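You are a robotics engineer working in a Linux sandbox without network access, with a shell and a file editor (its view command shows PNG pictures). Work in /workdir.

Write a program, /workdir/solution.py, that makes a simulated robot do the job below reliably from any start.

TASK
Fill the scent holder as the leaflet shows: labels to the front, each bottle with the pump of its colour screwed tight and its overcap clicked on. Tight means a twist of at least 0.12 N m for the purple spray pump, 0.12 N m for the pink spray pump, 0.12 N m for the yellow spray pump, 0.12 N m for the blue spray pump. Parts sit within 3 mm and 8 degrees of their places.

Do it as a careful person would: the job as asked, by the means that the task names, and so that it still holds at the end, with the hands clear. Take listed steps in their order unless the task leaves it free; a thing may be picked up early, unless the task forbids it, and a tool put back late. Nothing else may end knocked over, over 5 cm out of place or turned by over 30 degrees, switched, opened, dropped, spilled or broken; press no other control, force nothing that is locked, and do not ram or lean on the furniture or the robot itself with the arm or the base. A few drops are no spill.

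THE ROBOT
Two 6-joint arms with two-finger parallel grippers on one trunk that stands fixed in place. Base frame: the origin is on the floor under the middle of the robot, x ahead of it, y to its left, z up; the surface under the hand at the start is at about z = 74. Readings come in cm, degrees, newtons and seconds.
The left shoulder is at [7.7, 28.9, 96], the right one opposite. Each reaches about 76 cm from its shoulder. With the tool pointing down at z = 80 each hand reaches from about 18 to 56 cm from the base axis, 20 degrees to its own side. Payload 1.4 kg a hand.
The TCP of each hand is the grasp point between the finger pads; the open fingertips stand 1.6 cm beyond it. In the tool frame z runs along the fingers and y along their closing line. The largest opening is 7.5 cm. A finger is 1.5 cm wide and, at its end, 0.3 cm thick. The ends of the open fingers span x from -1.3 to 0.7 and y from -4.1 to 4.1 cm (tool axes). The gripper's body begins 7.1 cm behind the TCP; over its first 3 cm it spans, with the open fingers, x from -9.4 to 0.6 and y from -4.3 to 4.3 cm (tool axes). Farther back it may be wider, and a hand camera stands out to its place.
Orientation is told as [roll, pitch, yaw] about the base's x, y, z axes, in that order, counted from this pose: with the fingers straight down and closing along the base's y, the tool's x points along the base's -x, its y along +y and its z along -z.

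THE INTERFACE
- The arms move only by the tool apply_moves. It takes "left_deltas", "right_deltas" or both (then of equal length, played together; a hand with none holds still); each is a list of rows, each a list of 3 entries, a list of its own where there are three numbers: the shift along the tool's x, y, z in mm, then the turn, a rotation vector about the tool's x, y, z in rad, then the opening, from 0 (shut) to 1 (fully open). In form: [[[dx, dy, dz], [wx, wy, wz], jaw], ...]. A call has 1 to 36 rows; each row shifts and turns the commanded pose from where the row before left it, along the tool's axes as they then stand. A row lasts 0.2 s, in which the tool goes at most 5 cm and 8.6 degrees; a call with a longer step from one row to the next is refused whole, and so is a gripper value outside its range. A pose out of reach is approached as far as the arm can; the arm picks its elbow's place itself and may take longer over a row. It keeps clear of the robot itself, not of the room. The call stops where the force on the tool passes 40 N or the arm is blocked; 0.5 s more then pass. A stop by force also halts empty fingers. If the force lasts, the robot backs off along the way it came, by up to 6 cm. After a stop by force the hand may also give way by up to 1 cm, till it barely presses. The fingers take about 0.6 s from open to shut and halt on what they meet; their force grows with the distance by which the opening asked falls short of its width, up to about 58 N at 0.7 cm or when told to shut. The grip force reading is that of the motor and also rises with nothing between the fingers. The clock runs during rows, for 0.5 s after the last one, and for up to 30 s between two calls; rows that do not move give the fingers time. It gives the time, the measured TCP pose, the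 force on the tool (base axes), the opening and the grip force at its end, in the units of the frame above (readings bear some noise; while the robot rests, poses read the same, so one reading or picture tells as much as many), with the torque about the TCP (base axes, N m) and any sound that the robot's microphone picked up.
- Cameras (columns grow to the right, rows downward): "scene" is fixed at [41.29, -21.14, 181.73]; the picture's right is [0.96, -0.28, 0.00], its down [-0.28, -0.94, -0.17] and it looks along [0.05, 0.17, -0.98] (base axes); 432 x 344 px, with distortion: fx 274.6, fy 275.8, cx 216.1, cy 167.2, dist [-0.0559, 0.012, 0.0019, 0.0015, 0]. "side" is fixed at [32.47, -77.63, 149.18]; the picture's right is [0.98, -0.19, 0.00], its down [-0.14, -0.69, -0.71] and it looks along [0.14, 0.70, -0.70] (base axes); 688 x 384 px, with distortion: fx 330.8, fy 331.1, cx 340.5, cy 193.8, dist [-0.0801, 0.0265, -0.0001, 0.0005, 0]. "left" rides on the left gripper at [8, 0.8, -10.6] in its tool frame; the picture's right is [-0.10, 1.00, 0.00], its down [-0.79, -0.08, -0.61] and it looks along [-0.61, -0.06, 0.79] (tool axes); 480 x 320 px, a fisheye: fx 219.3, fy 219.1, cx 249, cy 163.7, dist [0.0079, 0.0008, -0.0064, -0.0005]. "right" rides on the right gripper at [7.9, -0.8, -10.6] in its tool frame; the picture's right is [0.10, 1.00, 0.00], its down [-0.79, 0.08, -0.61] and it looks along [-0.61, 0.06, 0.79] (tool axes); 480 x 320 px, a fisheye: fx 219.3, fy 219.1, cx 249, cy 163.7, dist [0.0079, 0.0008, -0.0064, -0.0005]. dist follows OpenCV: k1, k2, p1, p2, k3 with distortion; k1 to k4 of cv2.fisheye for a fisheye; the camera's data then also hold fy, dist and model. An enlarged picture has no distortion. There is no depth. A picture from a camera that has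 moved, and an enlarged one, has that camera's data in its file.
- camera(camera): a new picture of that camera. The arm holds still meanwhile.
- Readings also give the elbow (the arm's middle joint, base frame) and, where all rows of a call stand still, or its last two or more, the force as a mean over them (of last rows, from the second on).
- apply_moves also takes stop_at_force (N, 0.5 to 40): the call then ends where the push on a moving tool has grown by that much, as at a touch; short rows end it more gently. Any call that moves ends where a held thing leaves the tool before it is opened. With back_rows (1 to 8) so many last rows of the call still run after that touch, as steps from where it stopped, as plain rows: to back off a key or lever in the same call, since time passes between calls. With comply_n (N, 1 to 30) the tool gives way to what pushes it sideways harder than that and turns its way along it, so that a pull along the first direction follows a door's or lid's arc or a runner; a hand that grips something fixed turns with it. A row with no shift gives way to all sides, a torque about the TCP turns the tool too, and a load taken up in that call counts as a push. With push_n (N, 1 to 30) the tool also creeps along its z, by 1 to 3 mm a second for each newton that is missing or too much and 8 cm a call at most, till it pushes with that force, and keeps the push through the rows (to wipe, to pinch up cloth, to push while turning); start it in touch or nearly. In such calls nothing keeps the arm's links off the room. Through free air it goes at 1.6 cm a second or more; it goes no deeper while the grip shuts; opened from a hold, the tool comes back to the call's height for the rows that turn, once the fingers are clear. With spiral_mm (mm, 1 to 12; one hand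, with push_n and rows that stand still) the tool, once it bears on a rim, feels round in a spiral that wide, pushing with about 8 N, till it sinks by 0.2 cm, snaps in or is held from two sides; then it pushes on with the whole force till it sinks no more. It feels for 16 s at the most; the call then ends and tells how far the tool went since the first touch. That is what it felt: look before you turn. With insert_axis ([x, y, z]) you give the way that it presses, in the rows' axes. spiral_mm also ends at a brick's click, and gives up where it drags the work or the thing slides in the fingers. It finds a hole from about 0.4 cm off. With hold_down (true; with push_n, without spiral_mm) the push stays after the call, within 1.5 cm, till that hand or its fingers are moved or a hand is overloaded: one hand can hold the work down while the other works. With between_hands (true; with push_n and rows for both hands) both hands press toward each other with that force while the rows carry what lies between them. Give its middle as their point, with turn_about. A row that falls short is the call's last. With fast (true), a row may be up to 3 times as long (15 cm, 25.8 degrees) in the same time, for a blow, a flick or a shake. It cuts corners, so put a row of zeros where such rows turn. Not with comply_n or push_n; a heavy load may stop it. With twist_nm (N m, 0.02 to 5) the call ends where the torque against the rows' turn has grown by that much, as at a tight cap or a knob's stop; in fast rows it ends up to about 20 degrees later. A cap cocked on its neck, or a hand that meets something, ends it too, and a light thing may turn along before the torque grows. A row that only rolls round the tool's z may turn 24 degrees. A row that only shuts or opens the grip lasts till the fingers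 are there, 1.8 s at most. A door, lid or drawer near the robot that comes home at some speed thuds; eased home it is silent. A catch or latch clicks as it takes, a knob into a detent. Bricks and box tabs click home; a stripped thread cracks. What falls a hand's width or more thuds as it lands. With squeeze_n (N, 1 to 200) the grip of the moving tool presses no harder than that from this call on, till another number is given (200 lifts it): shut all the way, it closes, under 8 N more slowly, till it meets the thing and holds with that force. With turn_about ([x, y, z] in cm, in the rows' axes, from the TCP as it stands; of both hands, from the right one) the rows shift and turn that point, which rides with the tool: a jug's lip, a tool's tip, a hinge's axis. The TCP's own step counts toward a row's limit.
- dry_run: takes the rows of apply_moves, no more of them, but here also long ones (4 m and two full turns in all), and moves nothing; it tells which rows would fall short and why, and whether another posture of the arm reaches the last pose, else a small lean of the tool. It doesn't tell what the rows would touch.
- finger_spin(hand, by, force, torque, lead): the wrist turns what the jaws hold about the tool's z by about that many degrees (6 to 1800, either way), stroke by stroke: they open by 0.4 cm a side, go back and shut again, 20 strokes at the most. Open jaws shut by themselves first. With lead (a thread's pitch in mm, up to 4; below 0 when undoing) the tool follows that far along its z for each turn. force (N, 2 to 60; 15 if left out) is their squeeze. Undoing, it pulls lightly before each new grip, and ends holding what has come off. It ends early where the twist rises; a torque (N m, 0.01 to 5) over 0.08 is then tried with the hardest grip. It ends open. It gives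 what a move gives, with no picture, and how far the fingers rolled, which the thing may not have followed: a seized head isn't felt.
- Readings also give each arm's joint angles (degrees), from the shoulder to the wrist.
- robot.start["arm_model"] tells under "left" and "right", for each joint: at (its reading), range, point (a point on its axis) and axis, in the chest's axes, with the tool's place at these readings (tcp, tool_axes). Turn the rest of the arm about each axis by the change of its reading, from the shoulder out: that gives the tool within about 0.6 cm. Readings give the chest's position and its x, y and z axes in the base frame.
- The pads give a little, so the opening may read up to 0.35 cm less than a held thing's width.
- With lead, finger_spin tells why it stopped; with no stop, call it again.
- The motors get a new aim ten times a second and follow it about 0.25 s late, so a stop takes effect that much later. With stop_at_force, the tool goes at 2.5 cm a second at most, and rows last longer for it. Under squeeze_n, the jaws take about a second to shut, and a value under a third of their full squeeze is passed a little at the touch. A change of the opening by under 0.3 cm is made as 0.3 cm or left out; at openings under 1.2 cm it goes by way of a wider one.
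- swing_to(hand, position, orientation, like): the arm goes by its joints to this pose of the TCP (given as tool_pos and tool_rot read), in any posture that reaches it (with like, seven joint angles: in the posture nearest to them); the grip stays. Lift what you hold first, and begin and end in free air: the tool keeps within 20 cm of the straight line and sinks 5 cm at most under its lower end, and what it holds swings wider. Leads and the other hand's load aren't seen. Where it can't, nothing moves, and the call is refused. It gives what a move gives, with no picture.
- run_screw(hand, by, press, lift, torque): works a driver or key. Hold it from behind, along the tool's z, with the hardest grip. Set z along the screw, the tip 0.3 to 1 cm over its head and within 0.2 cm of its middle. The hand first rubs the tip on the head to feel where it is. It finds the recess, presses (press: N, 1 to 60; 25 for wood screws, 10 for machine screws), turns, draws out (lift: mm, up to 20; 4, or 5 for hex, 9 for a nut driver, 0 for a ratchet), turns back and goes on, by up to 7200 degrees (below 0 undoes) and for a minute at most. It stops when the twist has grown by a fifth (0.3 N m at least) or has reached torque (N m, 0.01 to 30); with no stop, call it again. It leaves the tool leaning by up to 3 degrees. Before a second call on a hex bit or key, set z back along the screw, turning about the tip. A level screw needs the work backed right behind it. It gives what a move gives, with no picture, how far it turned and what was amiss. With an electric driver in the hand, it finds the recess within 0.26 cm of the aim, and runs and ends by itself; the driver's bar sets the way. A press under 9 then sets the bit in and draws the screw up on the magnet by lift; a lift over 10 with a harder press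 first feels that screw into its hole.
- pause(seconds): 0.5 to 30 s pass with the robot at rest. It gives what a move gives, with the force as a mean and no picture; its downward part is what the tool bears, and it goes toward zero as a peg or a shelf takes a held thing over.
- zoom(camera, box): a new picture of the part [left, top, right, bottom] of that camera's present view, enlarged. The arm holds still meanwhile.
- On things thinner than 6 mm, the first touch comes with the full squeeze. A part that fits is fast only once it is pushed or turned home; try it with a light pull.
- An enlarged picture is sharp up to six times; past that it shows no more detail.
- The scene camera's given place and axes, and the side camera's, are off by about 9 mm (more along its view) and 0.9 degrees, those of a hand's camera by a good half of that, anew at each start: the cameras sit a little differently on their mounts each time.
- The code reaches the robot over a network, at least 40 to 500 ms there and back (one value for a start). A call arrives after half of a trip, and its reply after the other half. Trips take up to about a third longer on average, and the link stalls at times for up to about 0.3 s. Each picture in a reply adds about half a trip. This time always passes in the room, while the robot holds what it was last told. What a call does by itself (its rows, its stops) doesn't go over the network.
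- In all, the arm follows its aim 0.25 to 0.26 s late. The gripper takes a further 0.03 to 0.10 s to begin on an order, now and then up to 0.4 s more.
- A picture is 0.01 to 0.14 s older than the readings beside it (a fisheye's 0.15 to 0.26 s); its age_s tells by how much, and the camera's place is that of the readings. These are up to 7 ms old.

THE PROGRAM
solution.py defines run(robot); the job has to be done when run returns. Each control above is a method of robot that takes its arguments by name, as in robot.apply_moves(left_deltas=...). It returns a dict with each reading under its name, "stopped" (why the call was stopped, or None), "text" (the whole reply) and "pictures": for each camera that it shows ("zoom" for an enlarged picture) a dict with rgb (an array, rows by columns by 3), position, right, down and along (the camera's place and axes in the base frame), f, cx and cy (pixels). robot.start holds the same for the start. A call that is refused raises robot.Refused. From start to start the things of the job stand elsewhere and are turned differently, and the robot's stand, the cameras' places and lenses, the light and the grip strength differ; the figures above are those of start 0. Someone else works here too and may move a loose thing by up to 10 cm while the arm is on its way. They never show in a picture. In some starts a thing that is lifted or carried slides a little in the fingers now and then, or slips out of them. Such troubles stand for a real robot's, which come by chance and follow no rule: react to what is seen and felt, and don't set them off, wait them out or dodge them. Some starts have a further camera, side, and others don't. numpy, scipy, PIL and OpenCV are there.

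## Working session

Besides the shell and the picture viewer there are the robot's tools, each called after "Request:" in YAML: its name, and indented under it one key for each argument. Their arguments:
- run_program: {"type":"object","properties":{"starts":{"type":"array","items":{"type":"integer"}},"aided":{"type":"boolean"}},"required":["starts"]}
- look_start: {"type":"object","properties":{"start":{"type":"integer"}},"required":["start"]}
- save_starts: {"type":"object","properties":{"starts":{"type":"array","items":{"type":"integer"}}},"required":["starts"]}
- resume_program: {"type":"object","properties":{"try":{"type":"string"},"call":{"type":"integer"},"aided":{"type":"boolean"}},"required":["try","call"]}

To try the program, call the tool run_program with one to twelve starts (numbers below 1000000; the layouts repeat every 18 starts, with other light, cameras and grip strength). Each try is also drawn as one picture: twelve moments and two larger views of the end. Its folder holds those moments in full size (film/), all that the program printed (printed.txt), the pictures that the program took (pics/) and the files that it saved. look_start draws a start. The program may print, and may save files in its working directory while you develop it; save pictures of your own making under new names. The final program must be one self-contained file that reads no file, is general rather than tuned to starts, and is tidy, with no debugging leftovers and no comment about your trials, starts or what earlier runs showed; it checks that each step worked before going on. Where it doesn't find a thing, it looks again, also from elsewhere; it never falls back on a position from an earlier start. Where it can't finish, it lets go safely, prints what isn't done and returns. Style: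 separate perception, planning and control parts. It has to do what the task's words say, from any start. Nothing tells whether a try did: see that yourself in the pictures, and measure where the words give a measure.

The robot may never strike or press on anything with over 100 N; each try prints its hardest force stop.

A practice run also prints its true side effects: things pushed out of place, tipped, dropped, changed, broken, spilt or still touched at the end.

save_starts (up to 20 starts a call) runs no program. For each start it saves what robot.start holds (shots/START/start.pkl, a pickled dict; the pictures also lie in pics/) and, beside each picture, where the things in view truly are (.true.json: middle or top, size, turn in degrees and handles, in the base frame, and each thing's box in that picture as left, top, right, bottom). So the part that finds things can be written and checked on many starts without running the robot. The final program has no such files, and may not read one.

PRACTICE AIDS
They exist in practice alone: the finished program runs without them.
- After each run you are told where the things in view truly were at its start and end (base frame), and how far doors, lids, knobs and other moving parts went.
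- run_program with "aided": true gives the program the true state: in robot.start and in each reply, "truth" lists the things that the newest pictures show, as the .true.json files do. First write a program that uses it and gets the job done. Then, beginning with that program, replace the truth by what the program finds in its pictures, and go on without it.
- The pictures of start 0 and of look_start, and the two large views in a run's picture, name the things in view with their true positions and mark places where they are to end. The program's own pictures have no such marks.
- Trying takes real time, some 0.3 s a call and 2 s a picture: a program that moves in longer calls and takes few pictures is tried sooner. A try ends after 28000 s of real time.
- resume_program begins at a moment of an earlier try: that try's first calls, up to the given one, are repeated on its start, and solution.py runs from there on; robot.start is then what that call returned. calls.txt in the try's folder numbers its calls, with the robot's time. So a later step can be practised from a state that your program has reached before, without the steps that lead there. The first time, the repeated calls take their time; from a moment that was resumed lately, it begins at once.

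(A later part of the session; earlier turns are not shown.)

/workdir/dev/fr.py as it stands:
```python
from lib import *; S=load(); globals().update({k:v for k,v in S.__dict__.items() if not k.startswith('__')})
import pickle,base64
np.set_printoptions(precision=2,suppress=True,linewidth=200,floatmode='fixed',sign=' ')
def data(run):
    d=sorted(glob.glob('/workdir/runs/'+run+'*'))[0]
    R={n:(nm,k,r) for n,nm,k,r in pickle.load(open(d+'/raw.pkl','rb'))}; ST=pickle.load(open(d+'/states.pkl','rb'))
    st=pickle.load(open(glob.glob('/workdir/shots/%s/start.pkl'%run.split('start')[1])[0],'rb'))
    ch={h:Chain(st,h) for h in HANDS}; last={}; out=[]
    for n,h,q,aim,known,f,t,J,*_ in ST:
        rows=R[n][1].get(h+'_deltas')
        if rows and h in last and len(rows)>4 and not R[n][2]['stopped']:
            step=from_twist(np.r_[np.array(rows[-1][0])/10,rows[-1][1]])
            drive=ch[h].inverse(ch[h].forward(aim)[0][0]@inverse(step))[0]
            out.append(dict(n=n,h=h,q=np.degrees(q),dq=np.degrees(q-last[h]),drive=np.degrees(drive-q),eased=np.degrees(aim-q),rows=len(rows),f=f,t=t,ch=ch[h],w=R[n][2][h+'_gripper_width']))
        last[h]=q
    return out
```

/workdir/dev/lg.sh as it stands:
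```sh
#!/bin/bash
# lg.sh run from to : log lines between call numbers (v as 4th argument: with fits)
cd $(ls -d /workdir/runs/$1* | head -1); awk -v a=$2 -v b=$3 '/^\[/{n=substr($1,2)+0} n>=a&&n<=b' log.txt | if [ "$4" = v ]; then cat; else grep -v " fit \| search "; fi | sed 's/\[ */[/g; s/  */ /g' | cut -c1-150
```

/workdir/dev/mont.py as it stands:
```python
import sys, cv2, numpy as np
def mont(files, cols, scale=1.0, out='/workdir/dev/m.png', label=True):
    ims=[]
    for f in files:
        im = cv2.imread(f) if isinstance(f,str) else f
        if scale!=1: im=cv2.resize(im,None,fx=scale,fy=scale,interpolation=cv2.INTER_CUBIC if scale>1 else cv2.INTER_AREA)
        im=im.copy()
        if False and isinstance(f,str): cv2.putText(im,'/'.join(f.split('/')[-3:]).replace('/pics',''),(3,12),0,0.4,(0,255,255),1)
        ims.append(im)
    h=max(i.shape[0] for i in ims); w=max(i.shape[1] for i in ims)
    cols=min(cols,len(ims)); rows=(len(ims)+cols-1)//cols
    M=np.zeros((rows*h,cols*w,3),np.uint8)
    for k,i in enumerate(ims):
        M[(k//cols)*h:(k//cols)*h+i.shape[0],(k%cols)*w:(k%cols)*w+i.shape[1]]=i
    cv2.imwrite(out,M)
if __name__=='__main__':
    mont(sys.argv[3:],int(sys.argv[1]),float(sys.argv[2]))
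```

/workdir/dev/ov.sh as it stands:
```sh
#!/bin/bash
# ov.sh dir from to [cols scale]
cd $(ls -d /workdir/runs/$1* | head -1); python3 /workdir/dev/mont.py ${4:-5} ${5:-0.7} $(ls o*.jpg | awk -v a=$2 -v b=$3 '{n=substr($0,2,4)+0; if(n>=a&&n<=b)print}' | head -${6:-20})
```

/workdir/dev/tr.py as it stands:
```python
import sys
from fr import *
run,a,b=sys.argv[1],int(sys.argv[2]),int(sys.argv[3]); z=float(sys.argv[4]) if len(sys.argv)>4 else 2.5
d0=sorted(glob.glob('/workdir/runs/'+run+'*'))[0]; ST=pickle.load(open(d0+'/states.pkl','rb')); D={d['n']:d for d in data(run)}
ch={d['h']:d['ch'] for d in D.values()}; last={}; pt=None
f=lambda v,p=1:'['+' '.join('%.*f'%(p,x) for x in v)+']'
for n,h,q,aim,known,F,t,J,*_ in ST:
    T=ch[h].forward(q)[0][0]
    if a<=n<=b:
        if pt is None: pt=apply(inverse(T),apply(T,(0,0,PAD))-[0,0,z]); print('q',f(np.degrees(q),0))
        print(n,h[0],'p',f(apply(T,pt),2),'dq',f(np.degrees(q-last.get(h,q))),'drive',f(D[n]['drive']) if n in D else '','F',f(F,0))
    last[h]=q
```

```bash
cd /workdir/dev; grep -n "SETBACK\|INSTALL\|DONE\|FAILED\|MOVED" ../runs/040_start15/log.txt | cut -c1-170 | sed -n 8,30p; ./lg.sh 040_start15 690 775 | grep -v "hoist" | tail -64
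```

```text
258:[321 632s] DONE blue bottle []
260:[321 632s] INSTALL purple pump
421:[520 1010s] DONE purple pump []
423:[520 1010s] INSTALL pink pump
546:[660 1301s] DONE pink pump []
548:[660 1301s] INSTALL yellow pump
603:[752 1451s] SETBACK the yellow pump is not in its place ['screw', 'sight', '<lambda>', 'sight_stack']
640:[769 1484s] SETBACK no hand can bring the yellow pump to its place ['work', 'install', 'carry', 'transfer']
644:[770 1496s] FAILED yellow pump ['no hand can bring the yellow pump to its place']
646:[770 1496s] INSTALL blue pump
663:[798 1551s] SETBACK test drop ['install', 'carry', 'insert', 'travel']
690:[817 1581s] SETBACK the blue pump is not in its place ['spot', 'spot_mounted', '<lambda>', 'sight_stack']
760:[854 1690s] SETBACK the blue pump cannot be found ['work', 'install', 'recover', 'find']
797:[869 1714s] SETBACK the blue pump is not where it was ['install', 'carry', 'inspect', 'locate']
834:[884 1739s] SETBACK the blue pump is not where it was ['install', 'carry', 'inspect', 'locate']
871:[899 1764s] SETBACK no hand can bring the blue pump to its place ['work', 'install', 'carry', 'transfer']
875:[900 1774s] FAILED blue pump ['no hand can bring the blue pump to its place']
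877:[900 1774s] INSTALL yellow pump
913:[914 1793s] SETBACK no hand can bring the yellow pump to its place ['work', 'install', 'carry', 'transfer']
917:[916 1807s] FAILED yellow pump ['no hand can bring the yellow pump to its place']
919:[916 1807s] INSTALL blue pump
955:[930 1825s] SETBACK the blue pump is not where it was ['install', 'carry', 'inspect', 'locate']
992:[945 1850s] SETBACK the blue pump is not where it was ['install', 'carry', 'inspect', 'locate']
[690 1356s] stack 0.00 xyz [46.96 -14.68 74.96] yaw -90.7 lean 0.2
[692 1361s] line_up [0.08 -0.06 -0.56] -> [-0.1 0. -0.55] in 2
[697 1368s] plunge -0.24 [0.3 0.07 0.24] [-3.8 -1.7 -0.3] in 5
[702 1376s] sink 0.01 [-0.1 -0.1 -0.01] [6.1 1.8 1.6] in 5
[702 1376s] FED yellow pump 0.70 tries 1 [0. 0.]
[703 1376s] held 1 0.97 [0.01 -0.03 0.09] [-0.51 0.09 0.03] xyz [46.99 -14.62 88.37] yaw 104.2 lean 0.5
[704 1376s] stack 0.00 xyz [46.91 -14.75 74.88] yaw -90.7 lean 0.1
[709 1385s] sink -0.01 [-0.19 -0.23 0.01] [-0.8 0.1 1.5] in 5
[710 1385s] held 1 0.95 [0.01 -0.04 0.06] [-0.12 0.16 -0.01] xyz [47.13 -14.54 85.93] yaw 104.2 lean 0.8
[711 1385s] stack 0.00 xyz [46.86 -14.75 74.74] yaw -90.6 lean 0.1
[715 1393s] settle [-0.08 -0.17 -0.9 ] -> [0.23 -0.01 -0.03] 0.23 in 4
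[716 1393s] held 1 0.92 [0.01 0.03 0.07] [-0.52 0.12 0. ] xyz [46.74 -14.75 85.05] yaw 104.1 lean 0.1
[717 1393s] stack 0.00 xyz [47.06 -14.62 75.51] yaw -90.9 lean 0.3
[729 1412s] line_up [0.48 0.19 0.23] -> [-0.21 -0.14 -0.77] in 12
[737 1423s] plunge 1.10 [-0.22 -0.08 -1.1 ] [-7.3 -4.5 6.3] in 8
[743 1434s] settle [-0.03 0.04 -0.03] -> [0.03 0.04 0.2 ] 0.13 in 4
[744 1434s] held 1 0.89 [0.01 -0.04 0.09] [0.79 0.33 0. ] xyz [47.38 -14.52 85.61] yaw 104.2 lean 1.6
[745 1434s] stack 0.00 xyz [47.09 -14.56 76.5 ] yaw -90.2 lean 0.8
[747 1439s] plunge 0.02 [-0.16 -0.04 -0.02] [-5.3 -2.1 3. ] in 2
[747 1439s] FED yellow pump 0.90 tries 1 [0.28 0.1 ]
[747 1439s] release right
[750 1444s] screw yellow pump
[750 1444s] Stroke(hand='right', lean=15, first=np.int64(125), last=np.int64(-85))
[750 1444s] go right xyz [47.1 -15. 91.5] head 125 lean 15
[752 1451s] SETBACK the yellow pump is not in its place ['screw', 'sight', '<lambda>', 'sight_stack']
[752 1451s] TROUBLE yellow pump ['the yellow pump is not in its place']
[752 1451s] CHECKPOINT rec
[752 1451s] recover yellow pump
[753 1454s] withdraw right
[754 1456s] find yellow pump
[754 1456s] go right xyz [19. -50. 97.] head -58 lean 0
[765 1468s] SURVEY ['yellow pump'] missing []
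[765 1468s] spot yellow pump [62.59 -15.43 75.45]
[765 1468s] go right xyz [54.9 -16.9 89.6] head 14 lean 20
[767 1480s] inspect yellow pump
[767 1480s] go right xyz [55.7 -16.7 86.1] head 14 lean 20
[769 1484s] SETBACK no hand can bring the yellow pump to its place ['work', 'install', 'carry', 'transfer']
[769 1484s] let_go
[769 1484s] withdraw right
[769 1484s] go right xyz [19. -50. 97.] head -58 lean 0
[770 1496s] FAILED yellow pump ['no hand can bring the yellow pump to its place']
[770 1496s] CHECKPOINT yellowpump
[770 1496s] INSTALL blue pump
[770 1496s] inspect blue pump
[770 1496s] go right xyz [51.5 -35.4 93.6] head -7 lean 20
[772 1503s] PLAN blue pump xyz [56.51 -36.66 81.4 ] yaw 61.3 lean 0.0 right xyz [56.2 -36.5 83.4] head -29 lean 20 final
[772 1503s] pick right blue pump xyz [0. 0.3 2. ] head -90 lean 20
[772 1503s] go right xyz [56.2 -36.5 88.9] head -29 lean 20
```

```bash
cd /workdir/dev; python3 tr.py 040_start15 705 752 1.2; ./ov.sh 040_start15 710 770 6 0.55 18
```

```text
q [21 33 80 49 92 9]
705 r p [48.20 -13.60 88.41] dq [-0.2 0.1 0.6 -0.7 -0.2 0.0] drive [-0.0 1.2 -0.3 -0.3 -0.5 -0.8] F [2 1 1]
706 r p [48.19 -13.56 87.86] dq [0.1 0.1 1.2 -1.4 0.1 -0.0] drive [0.0 1.4 -0.6 -0.1 -0.3 -0.4] F [-0 0 1]
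707 r p [48.27 -13.40 87.53] dq [0.2 0.0 0.8 -1.2 0.0 -0.0] drive [-0.1 1.6 -0.4 -0.1 -0.3 -0.8] F [-2 -1 -0]
708 r p [48.29 -13.49 87.00] dq [-0.1 0.1 1.1 -1.3 -0.0 0.0] drive [-0.1 1.8 -0.6 -0.0 -0.2 -0.8] F [-2 -1 0]
709 r p [48.28 -13.39 86.32] dq [0.1 0.4 0.9 -1.3 0.0 -0.0] drive [-0.1 1.7 -0.5 0.0 -0.2 -0.9] F [-1 0 2]
712 r p [48.41 -13.43 85.96] dq [-0.1 0.1 0.8 -1.3 0.0 -0.0] drive [-0.2 1.7 -0.7 0.1 -0.2 -0.5] F [-1 -0 -0]
713 r p [48.05 -13.61 84.46] dq [0.0 2.0 -0.0 0.1 0.2 0.0] drive [0.1 -1.5 -1.3 0.8 -0.2 -0.0] F [1 1 -2]
714 r p [48.07 -13.61 84.56] dq [-0.1 -0.1 -0.0 0.1 -0.2 -0.1] drive [0.1 -2.3 -1.4 2.2 -0.9 -0.1] F [5 2 -3]
715 r p [47.98 -13.56 85.40] dq [0.1 -1.2 -0.0 0.6 0.1 0.1] drive [-0.1 -2.1 -1.4 1.6 -0.6 -0.2] F [3 1 -3]
718 r p [48.00 -13.56 85.47] dq [-0.0 -0.0 -0.1 0.1 0.0 -0.0] drive  F [2 0 -4]
719 r p [48.09 -13.57 85.86] dq [-0.0 -0.5 -0.0 0.1 0.1 0.0] drive  F [3 0 -4]
720 r p [48.14 -13.57 86.38] dq [0.0 -0.7 -0.0 0.2 0.1 0.0] drive  F [4 2 -4]
721 r p [48.12 -13.53 86.30] dq [0.1 0.1 0.1 -0.1 0.0 -0.0] drive  F [-1 0 -3]
722 r p [48.26 -13.55 86.35] dq [-0.1 -0.0 0.0 -0.3 -0.0 -0.0] drive [0.0 -0.9 -1.5 -0.9 -0.3 -0.2] F [1 0 -2]
723 r p [48.29 -13.42 86.38] dq [0.0 -0.0 -0.0 -0.1 -0.2 0.0] drive [-0.0 -0.9 -1.5 -1.7 -0.9 -0.2] F [1 0 -3]
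724 r p [48.44 -13.44 86.38] dq [-0.1 0.0 0.0 -0.3 0.0 -0.0] drive  F [-0 -0 -2]
725 r p [48.49 -13.39 86.41] dq [-0.0 -0.0 -0.0 -0.1 -0.1 0.0] drive [0.0 -0.9 -1.4 -0.6 -0.2 -0.2] F [-0 -1 -3]
726 r p [48.68 -13.29 86.49] dq [0.0 -0.0 -0.0 -0.4 -0.0 0.0] drive [-0.0 -0.9 -1.4 -0.6 -0.4 -0.2] F [3 2 -0]
727 r p [48.67 -13.28 86.49] dq [0.0 -0.0 0.0 0.0 -0.0 0.0] drive  F [-1 -0 -2]
728 r p [48.68 -13.24 86.50] dq [0.1 -0.0 0.0 -0.1 0.0 -0.0] drive  F [-0 -0 -2]
729 r p [48.67 -13.21 86.50] dq [0.0 0.0 -0.1 0.1 -0.0 0.0] drive  F [2 1 -1]
730 r p [48.67 -13.23 86.42] dq [-0.1 0.0 0.1 -0.2 -0.1 0.0] drive  F [-0 0 -1]
731 r p [48.64 -13.22 86.38] dq [0.0 0.0 0.1 -0.0 -0.0 0.0] drive  F [-2 -1 0]
732 r p [48.64 -13.26 86.32] dq [-0.0 0.1 0.0 -0.0 0.0 -0.0] drive  F [-3 -2 2]
733 r p [48.56 -13.27 86.15] dq [0.1 0.2 0.0 0.0 0.1 -0.0] drive  F [-6 -2 0]
734 r p [48.57 -13.27 86.12] dq [0.0 0.1 -0.0 -0.0 0.1 0.0] drive  F [-5 -2 3]
735 r p [48.53 -13.37 85.96] dq [-0.1 0.2 -0.0 0.1 0.1 0.0] drive  F [-5 -2 3]
736 r p [48.52 -13.34 85.92] dq [0.1 0.0 0.0 -0.0 0.0 -0.0] drive  F [-7 -3 5]
737 r p [48.52 -13.32 85.89] dq [0.0 0.1 -0.1 0.1 -0.0 0.0] drive  F [-7 -4 6]
738 r p [48.61 -13.34 86.30] dq [-0.0 -0.4 -0.3 0.3 0.1 -0.0] drive  F [4 1 -2]
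739 r p [48.61 -13.35 86.24] dq [-0.0 0.1 0.0 -0.0 0.0 -0.0] drive  F [2 1 -2]
740 r p [48.98 -12.94 86.92] dq [-0.1 0.4 -2.1 1.3 -0.9 0.0] drive [0.1 1.4 -2.4 1.7 -0.5 -0.2] F [-3 -2 -1]
741 r p [48.76 -13.10 86.46] dq [0.1 1.0 -0.8 1.2 0.4 -0.0] drive [0.0 1.6 -2.0 1.8 0.9 -0.2] F [-2 -1 -2]
742 r p [48.60 -13.41 86.53] dq [-0.2 -0.0 -0.2 0.8 0.3 0.0] drive [0.2 -0.1 -1.2 -0.3 -0.2 -0.2] F [-2 -1 -1]
743 r p [48.54 -13.36 85.92] dq [0.1 0.8 -0.0 -0.2 0.1 0.0] drive [-0.0 -0.6 -1.2 0.4 -0.1 -0.2] F [1 -1 -1]
746 r p [48.52 -13.38 85.76] dq [-0.0 0.1 0.1 -0.1 0.0 -0.0] drive  F [-2 -2 3]
747 r p [48.58 -13.38 85.72] dq [-0.1 0.1 -0.1 -0.1 -0.1 -0.0] drive  F [-5 -2 3]
748 r p [48.43 -13.39 85.05] dq [0.1 0.9 -0.0 -0.0 0.1 -0.0] drive  F [-2 -2 2]
749 r p [48.49 -13.44 87.91] dq [-0.1 -1.4 -4.3 5.5 -0.0 0.0] drive [0.1 -1.6 -1.9 1.6 -0.1 -0.2] F [3 2 -1]
750 r p [48.24 -13.50 90.76] dq [0.1 -1.4 -4.3 5.5 -0.0 -0.1] drive [0.4 -0.9 -2.7 2.0 -0.1 -0.1] F [-1 -0 -1]
751 r p [47.82 -14.02 89.07] dq [-0.4 5.8 -6.4 19.2 -16.2 -111.8] drive [-0.5 1.8 -2.3 1.8 0.7 -0.7] F [-5 -1 -2]
```

View /workdir/dev/m.png

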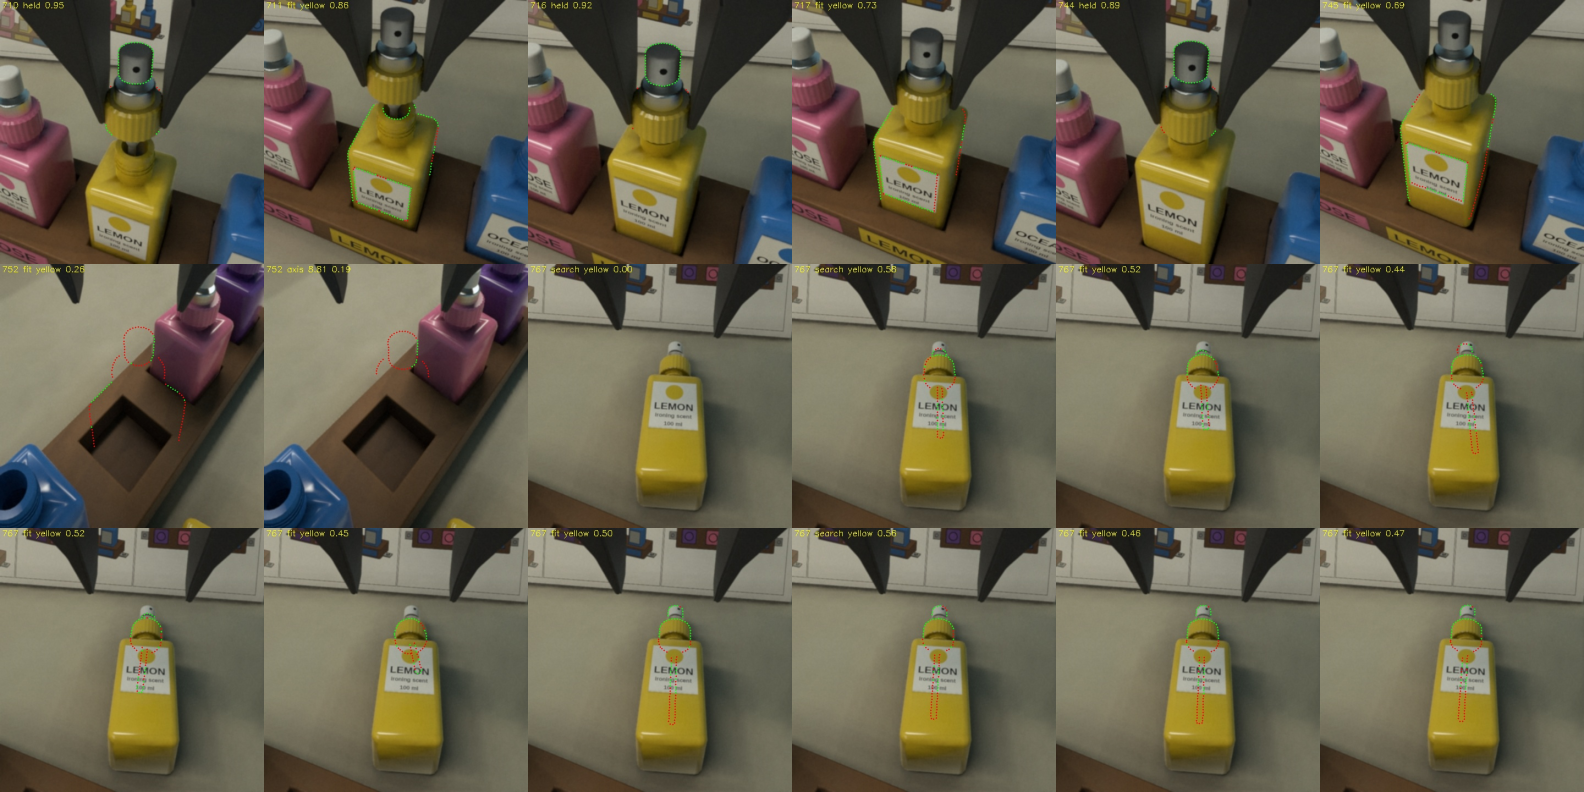

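```bash
cd /workdir/dev && wc -l src/* && cat src/4_control*
```

```text
   414 src/1_geometry.py
   670 src/2_perception.py
   339 src/3_planning.py
   280 src/4_control.py
   666 src/5_job.py
  2369 total


# ======================================================================================
# Control
# ======================================================================================

class Arm:
    """Moves one arm. Each joint is aimed past its goal by as much as friction holds it back.

    A joint cannot creep: it sticks, then jumps. Steps below a degree are therefore made by
    a short pulse of its aim, of which it follows the share YIELD beyond a dead zone.
    """

    FRICTION = np.radians([0.45, 1.65, 1.1, 0.85, 0.85, 0.8])
    MOST_BIAS = np.radians([0.6, 1.5, 1.5, 1.1, 0.9, 0.9])
    STIFFNESS = np.array([80, 80, 80, 10, 10, 10])
    STILL, PLAY, LONGEST_TAP, MOST_SLACK = np.radians([0.06, 0.2, 0.9, 3.5])
    YIELD = 0.42
    ALL, SHOULDER, WRIST = np.array([[1] * 6, [0, 1, 0, 0, 0, 0], [0, 0, 0, 1, 1, 0]])
    SIDEWAYS = np.array([0.25, 0, 0, 1, 1, 1])
    TAPPED_TOGETHER = np.array([[0, 1, 0, 0, 0, 1], [0, 0, 1, 0, 1, 0], [1, 0, 0, 1, 0, 0]])

    def __init__(self, robot, hand, model):
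        self.robot, self.hand, self.model, self.chain = robot, hand, model, model.chain
        self.sounds = []
        self.note(robot.start)
        self.aim, self.drive, self.aim_known = self.q.copy(), self.q.copy(), False
        self.bias, self.band, self.dead = np.zeros(6), self.FRICTION.copy(), 1.55 * self.FRICTION
        self.sense = np.zeros(6)
        self.jaw = FULL_OPENING

    def note(self, reading):
        """Takes over a reply; the tool's place refines the coarser joint readings."""
        self.reading = reading
        q = np.radians(np.array(reading[self.hand + "_joint angles"])[Chain.MOVING])
        place = self.chain.forward(q)[0][0, :3, 3]
        slopes = self.chain.jacobian(q, place)[:3]
        miss = np.array(reading[self.hand + "_tool_pos"]) - place
        self.q = q + slopes.T @ np.linalg.solve(slopes @ slopes.T + 400 * np.eye(3), miss)
        self.width = reading[self.hand + "_gripper_width"]
        self.force = np.array(reading[self.hand + "_wrist_force"])
        self.torque = np.array(reading[self.hand + "_ft_torque"])
        if reading.get("heard"):
            self.sounds.append(str(reading["heard"]))

    @property
    def tool(self):
        return self.model.tool(self.q)

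    @property
    def camera(self):
        return self.tool @ self.model.mount

    @property
    def fingers(self):
        return Body(finger_shape(round(self.width, 1)), self.tool)

    @property
    def twist(self):
        """The torque against a clockwise turn about the vertical, as the last joint feels it."""
        along = read_pose(self.reading, self.hand)[:3, 2]
        return self.torque @ along / along[2]

    def heard(self, *words):
        return any(word in sound for sound in self.sounds for word in words)

    def regain_aim(self):
        """In free air: starts afresh if the aim is unknown or far from where the arm rests."""
        if not self.aim_known or abs(self.aim - self.q).max() > self.MOST_SLACK:
            self.swing(self.q)

    def swing(self, q):
        """Goes to these joint angles by an absolute command, so the aim is known again."""
        T = self.chain.forward(q)[0][0]
        angles = Rotation.from_matrix(T[:3, :3] @ TOOL_DOWN).as_euler("xyz", degrees=True)
        self.note(ask(self.robot, "swing_to", hand=self.hand, position=T[:3, 3].tolist(),
                      orientation=angles.tolist(), like=np.insert(np.degrees(q), 2, 0).tolist()))
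        self.aim, self.aim_known = q.copy(), True
        self.bias[:], self.sense[:] = 0, 0

    def send(self, aims, **options):
        """Plays joint aims as rows of tool steps."""
        low, high = self.chain.limits
        aims = np.clip(aims, low + 0.01, high - 0.01)
        poses = self.chain.forward(np.vstack([self.aim, aims]))[0]
        rows, last = [], poses[0]
        for target in poses[1:]:
            step = to_twist(inverse(last) @ target)
            parts = int(max(np.linalg.norm(step[:3]) / 4.8, np.linalg.norm(step[3:]) / 0.145)) + 1
            spin = Rotation.from_rotvec(-np.outer(np.arange(parts), step[3:] / parts))
            rows += [[move.tolist(), (step[3:] / parts).tolist(), self.jaw / FULL_OPENING]
                     for move in spin.apply(10 * step[:3] / parts)]
            last = target
        for first in range(0, len(rows), 36):
            options[self.hand + "_deltas"] = rows[first:first + 36]
            self.note(ask(self.robot, "apply_moves", **options))
            if self.reading["stopped"]:
                self.aim, self.aim_known = self.q + self.bias, False
                raise Setback(f"the {self.hand} arm was stopped: {self.reading['stopped']}")
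            if "out of reach" in self.reading["text"]:
                self.swing(self.q)
                raise Setback(f"the {self.hand} arm fell short of a pose")
        self.aim = aims[-1]

    def set_jaw(self, opening, squeeze=None):
        self.jaw = opening
        options = {} if squeeze is None else {"squeeze_n": squeeze}
        self.send([self.aim] * (2 if squeeze is None else 4), **options)

    def follow_joints(self, goals):
        """Drives the joints through these angles; at the end they ease off, lest they creep."""
        goals = np.array(goals)
        for k in range(len(goals) - 2, -1, -1):
            goals[k] = np.clip(goals[k + 1], goals[k] - self.PLAY, goals[k] + self.PLAY)
        aims, q, slack = [], self.q, self.aim - self.q
        for goal in goals:
            moving = abs(goal - q) > self.STILL
            sense = np.sign(goal - q)
            slack = np.where(moving, self.bias + sense * self.band, slack)
            self.sense = np.where(moving, sense, self.sense)
            q = np.where(moving, goal, q)
            aims.append(q + slack)
        self.drive = aims[-1]
        eased = q + self.bias + np.clip(slack - self.bias, -0.4 * self.band, 0.4 * self.band)
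        self.send(aims + [self.drive] * 3 + [eased])

    def follow(self, poses):
        goals = self.model.joints(poses)
        if np.isnan(goals).any():
            raise Setback(f"a pose is out of the {self.hand} arm's reach")
        self.follow_joints(goals)

    def rebias(self, change, before, driven):
        """Changes the aims at rest; a joint that crept unbidden was aimed off to that side."""
        crept = (self.q - before) * np.logical_not(driven)
        crept = (crept + 0.3 * self.FRICTION * np.sign(crept)) * (abs(crept) > 2.5 * self.STILL)
        self.bias = np.clip(self.bias + change - crept, -self.MOST_BIAS, self.MOST_BIAS)

    def learn(self, before, old_sense, driven=True):
        """Joints that have just moved freely show where their friction lets go."""
        moved = (self.q - before) * self.sense > self.STILL
        excess = (self.drive - self.q - self.bias) * self.sense - self.band
        excess = np.where(driven & (moved | (excess > 0)), excess, 0)
        excess = np.clip(excess, -0.6 * self.FRICTION, self.FRICTION)
        widen = np.clip(self.band + excess / 2 * (old_sense == -self.sense),
                        0.5 * self.FRICTION, 1.5 * self.FRICTION) - self.band
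        self.band += widen
        self.rebias((excess - widen) * self.sense, before, driven)

    def move(self, goal, step=1.5, leg=10.0):
        """Goes straight to a pose through free air; each leg makes up for the one before."""
        for target in line(self.tool, goal, leg):
            before, old_sense = self.q, self.sense
            self.follow(line(self.tool, target, step))
            self.learn(before, old_sense)

    def rise(self, height, step=1.0, leg=10.0):
        """Goes straight up by this much, or as far as the arm reaches."""
        way = line(self.tool, shift(z=height) @ self.tool, 0.5)
        reached = way[self.chain.spare_reach(self.model.joints(way)) > 0.05]
        if len(reached):
            self.move(reached[-1], step, leg)

    def tap(self, step):
        """Makes a small step of the joints by pulses, and learns their dead zones from it."""
        before, rest, sense = self.q, self.q + self.bias, np.sign(step)
        pulses = (sense * self.dead + step / self.YIELD) * self.TAPPED_TOGETHER
        self.send([rest, *(aim for pulse in pulses if pulse.any() for aim in (rest + pulse, rest)),
                   rest + step])
        lack = (step - self.q + before) * sense / self.YIELD
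        lack = np.where(abs(self.q - before) < self.STILL, np.maximum(lack, 0.3 * self.FRICTION), lack)
        lack = 0.35 * np.clip(lack, -self.FRICTION, self.FRICTION) * abs(sense)
        self.rebias(lack * sense, before, sense)
        self.dead = np.clip(self.dead + lack, self.FRICTION, 2.4 * self.FRICTION)
        self.sense = self.sense * (sense == 0)

    def miss(self, goal, point):
        """What the tool lacks to the goal: the shift of a point in its frame, and the turn."""
        tool = self.tool
        return np.r_[apply(goal, point) - apply(tool, point),
                     Rotation.from_matrix(goal[:3, :3] @ tool[:3, :3].T).as_rotvec()]

    def height(self, goal, point):
        """How far the point still stands above its goal."""
        return -self.miss(goal, point)[2]

    def slopes(self, point):
        return self.chain.jacobian(self.q, apply(self.tool, point))

    def joint_step(self, miss, slopes, least, joints=ALL):
        """The step that makes up for a miss, without the joints that would hardly move."""
        for _ in range(3):
            usable = slopes * joints
            step = joints * np.linalg.solve(usable.T @ usable + 2 * np.eye(6), usable.T @ miss)
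            joints = joints * (abs(step) > least)
        return step * (joints > 0)

    def correct(self, weights, miss, point, joints=ALL):
        """One step against a weighted miss. Tells whether any joint was worth moving."""
        slopes = weights @ self.slopes(point)
        step = self.joint_step(weights @ miss, slopes, 0.02 / (np.linalg.norm(slopes, axis=0) + 1e-6),
                               joints)
        if abs(step).max() > self.LONGEST_TAP:
            before, old_sense = self.q, self.sense
            step *= abs(step) > 0.25 * self.FRICTION
            self.follow_joints([self.q + step])
            self.learn(before, old_sense, step != 0)
        elif step.any():
            self.tap(step)
        return step.any()

    def settle(self, goal, point=(0, 0, PAD), within=0.1, tries=6, height=1.0):
        """Corrects until the point is this near its goal; after some tries, less will do."""
        weights = np.diag([1, 1, height, 7, 7, 7])
        for enough in [within] * tries + [0.4] * 4 + [0.8]:
            miss = self.miss(goal, point)
            left = np.linalg.norm((weights @ miss).reshape(2, 3), axis=1).max()
            if left < enough or not self.correct(weights, miss, point):
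                return
        raise Setback(f"the {self.hand} hand does not get to its pose")

    def line_up(self, goal, point, radius=0.0, within=0.04, tries=8):
        """Brings the point, sideways, onto the arc on which the shoulder lowers it to its goal.

        The yaw counts by as much as it shifts a corner at this radius.
        """
        for attempt in range(tries + 1):
            if self.height(goal, point) < 0.2:
                self.hoist(shift(z=0.3) @ goal, point)
            miss, slopes = self.miss(goal, point), self.slopes(point)
            weights = np.diag([1, 1, 0, 0, 0, radius])
            weights[:2, 2] = -slopes[:2, 1] / slopes[2, 1]
            if (np.linalg.norm(weights @ miss) < within or attempt == tries
                    or not self.correct(weights, miss, point, self.SIDEWAYS)):
                return

    def plunge(self, goal, point, lag=1.1, sense=1):
        """Lowers the point by the shoulder alone until it catches. Returns the height left.

        It has caught when it trails its aim by `lag` more than it did on setting off.
        """
        rest, slope = self.q + self.bias, -self.slopes(point)[2, 1]
        left = asked = start = sense * self.height(goal, point)
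        trailing = None
        while left > 0.05 and left - asked < lag + (1.0 if trailing is None else trailing):
            asked = min(asked, left) - 0.35
            self.send([rest + sense * self.SHOULDER * ((start - asked) / slope + self.band)] * 4)
            left = sense * self.height(goal, point)
            if trailing is None and start - left > 0.15:
                trailing = np.clip(left - asked, -0.2, 1.0)
        return left

    def hoist(self, goal, point):
        self.plunge(goal, point, 2.0, -1)
        self.send([self.q + self.bias])

    def sink(self, goal, point, step=0.45, lag=1.0):
        """Goes straight down in short steps until it catches. Returns the height left."""
        weights = np.diag([1, 1, 1, 7, 7, 7])
        height = asked = start = self.height(goal, point)
        while height > 0.1 and height - asked < lag + 0.8 * (start - height < 0.2):
            asked = min(asked, height) - step
            self.follow_joints([self.q + self.joint_step(
                weights @ self.miss(shift(z=asked) @ goal, point), weights @ self.slopes(point),
                0.15 * self.FRICTION)])
            height = self.height(goal, point)
        return height

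    def press(self, point, forces, done, give=0.9):
        """Presses down at a point of the tool, ever harder, until `done` says so."""
        rest, start = self.q + self.bias + self.SHOULDER * self.band, self.tool
        slopes = self.slopes(point)
        per_newton = -slopes[2] / 100 / self.STIFFNESS
        for force in forces:
            self.send([rest + force * per_newton] * 4)
            miss = self.miss(start, point)
            if done() or np.linalg.norm(miss[:2]) > give or miss[2] > 1.5 * give:
                break
            rest += 1.2 * self.joint_step(miss[:2], slopes[:2], 0, self.WRIST)
        self.send([self.q + self.bias + share * force * per_newton for share in (0.7, 0.4, 0.2, 0)])
```

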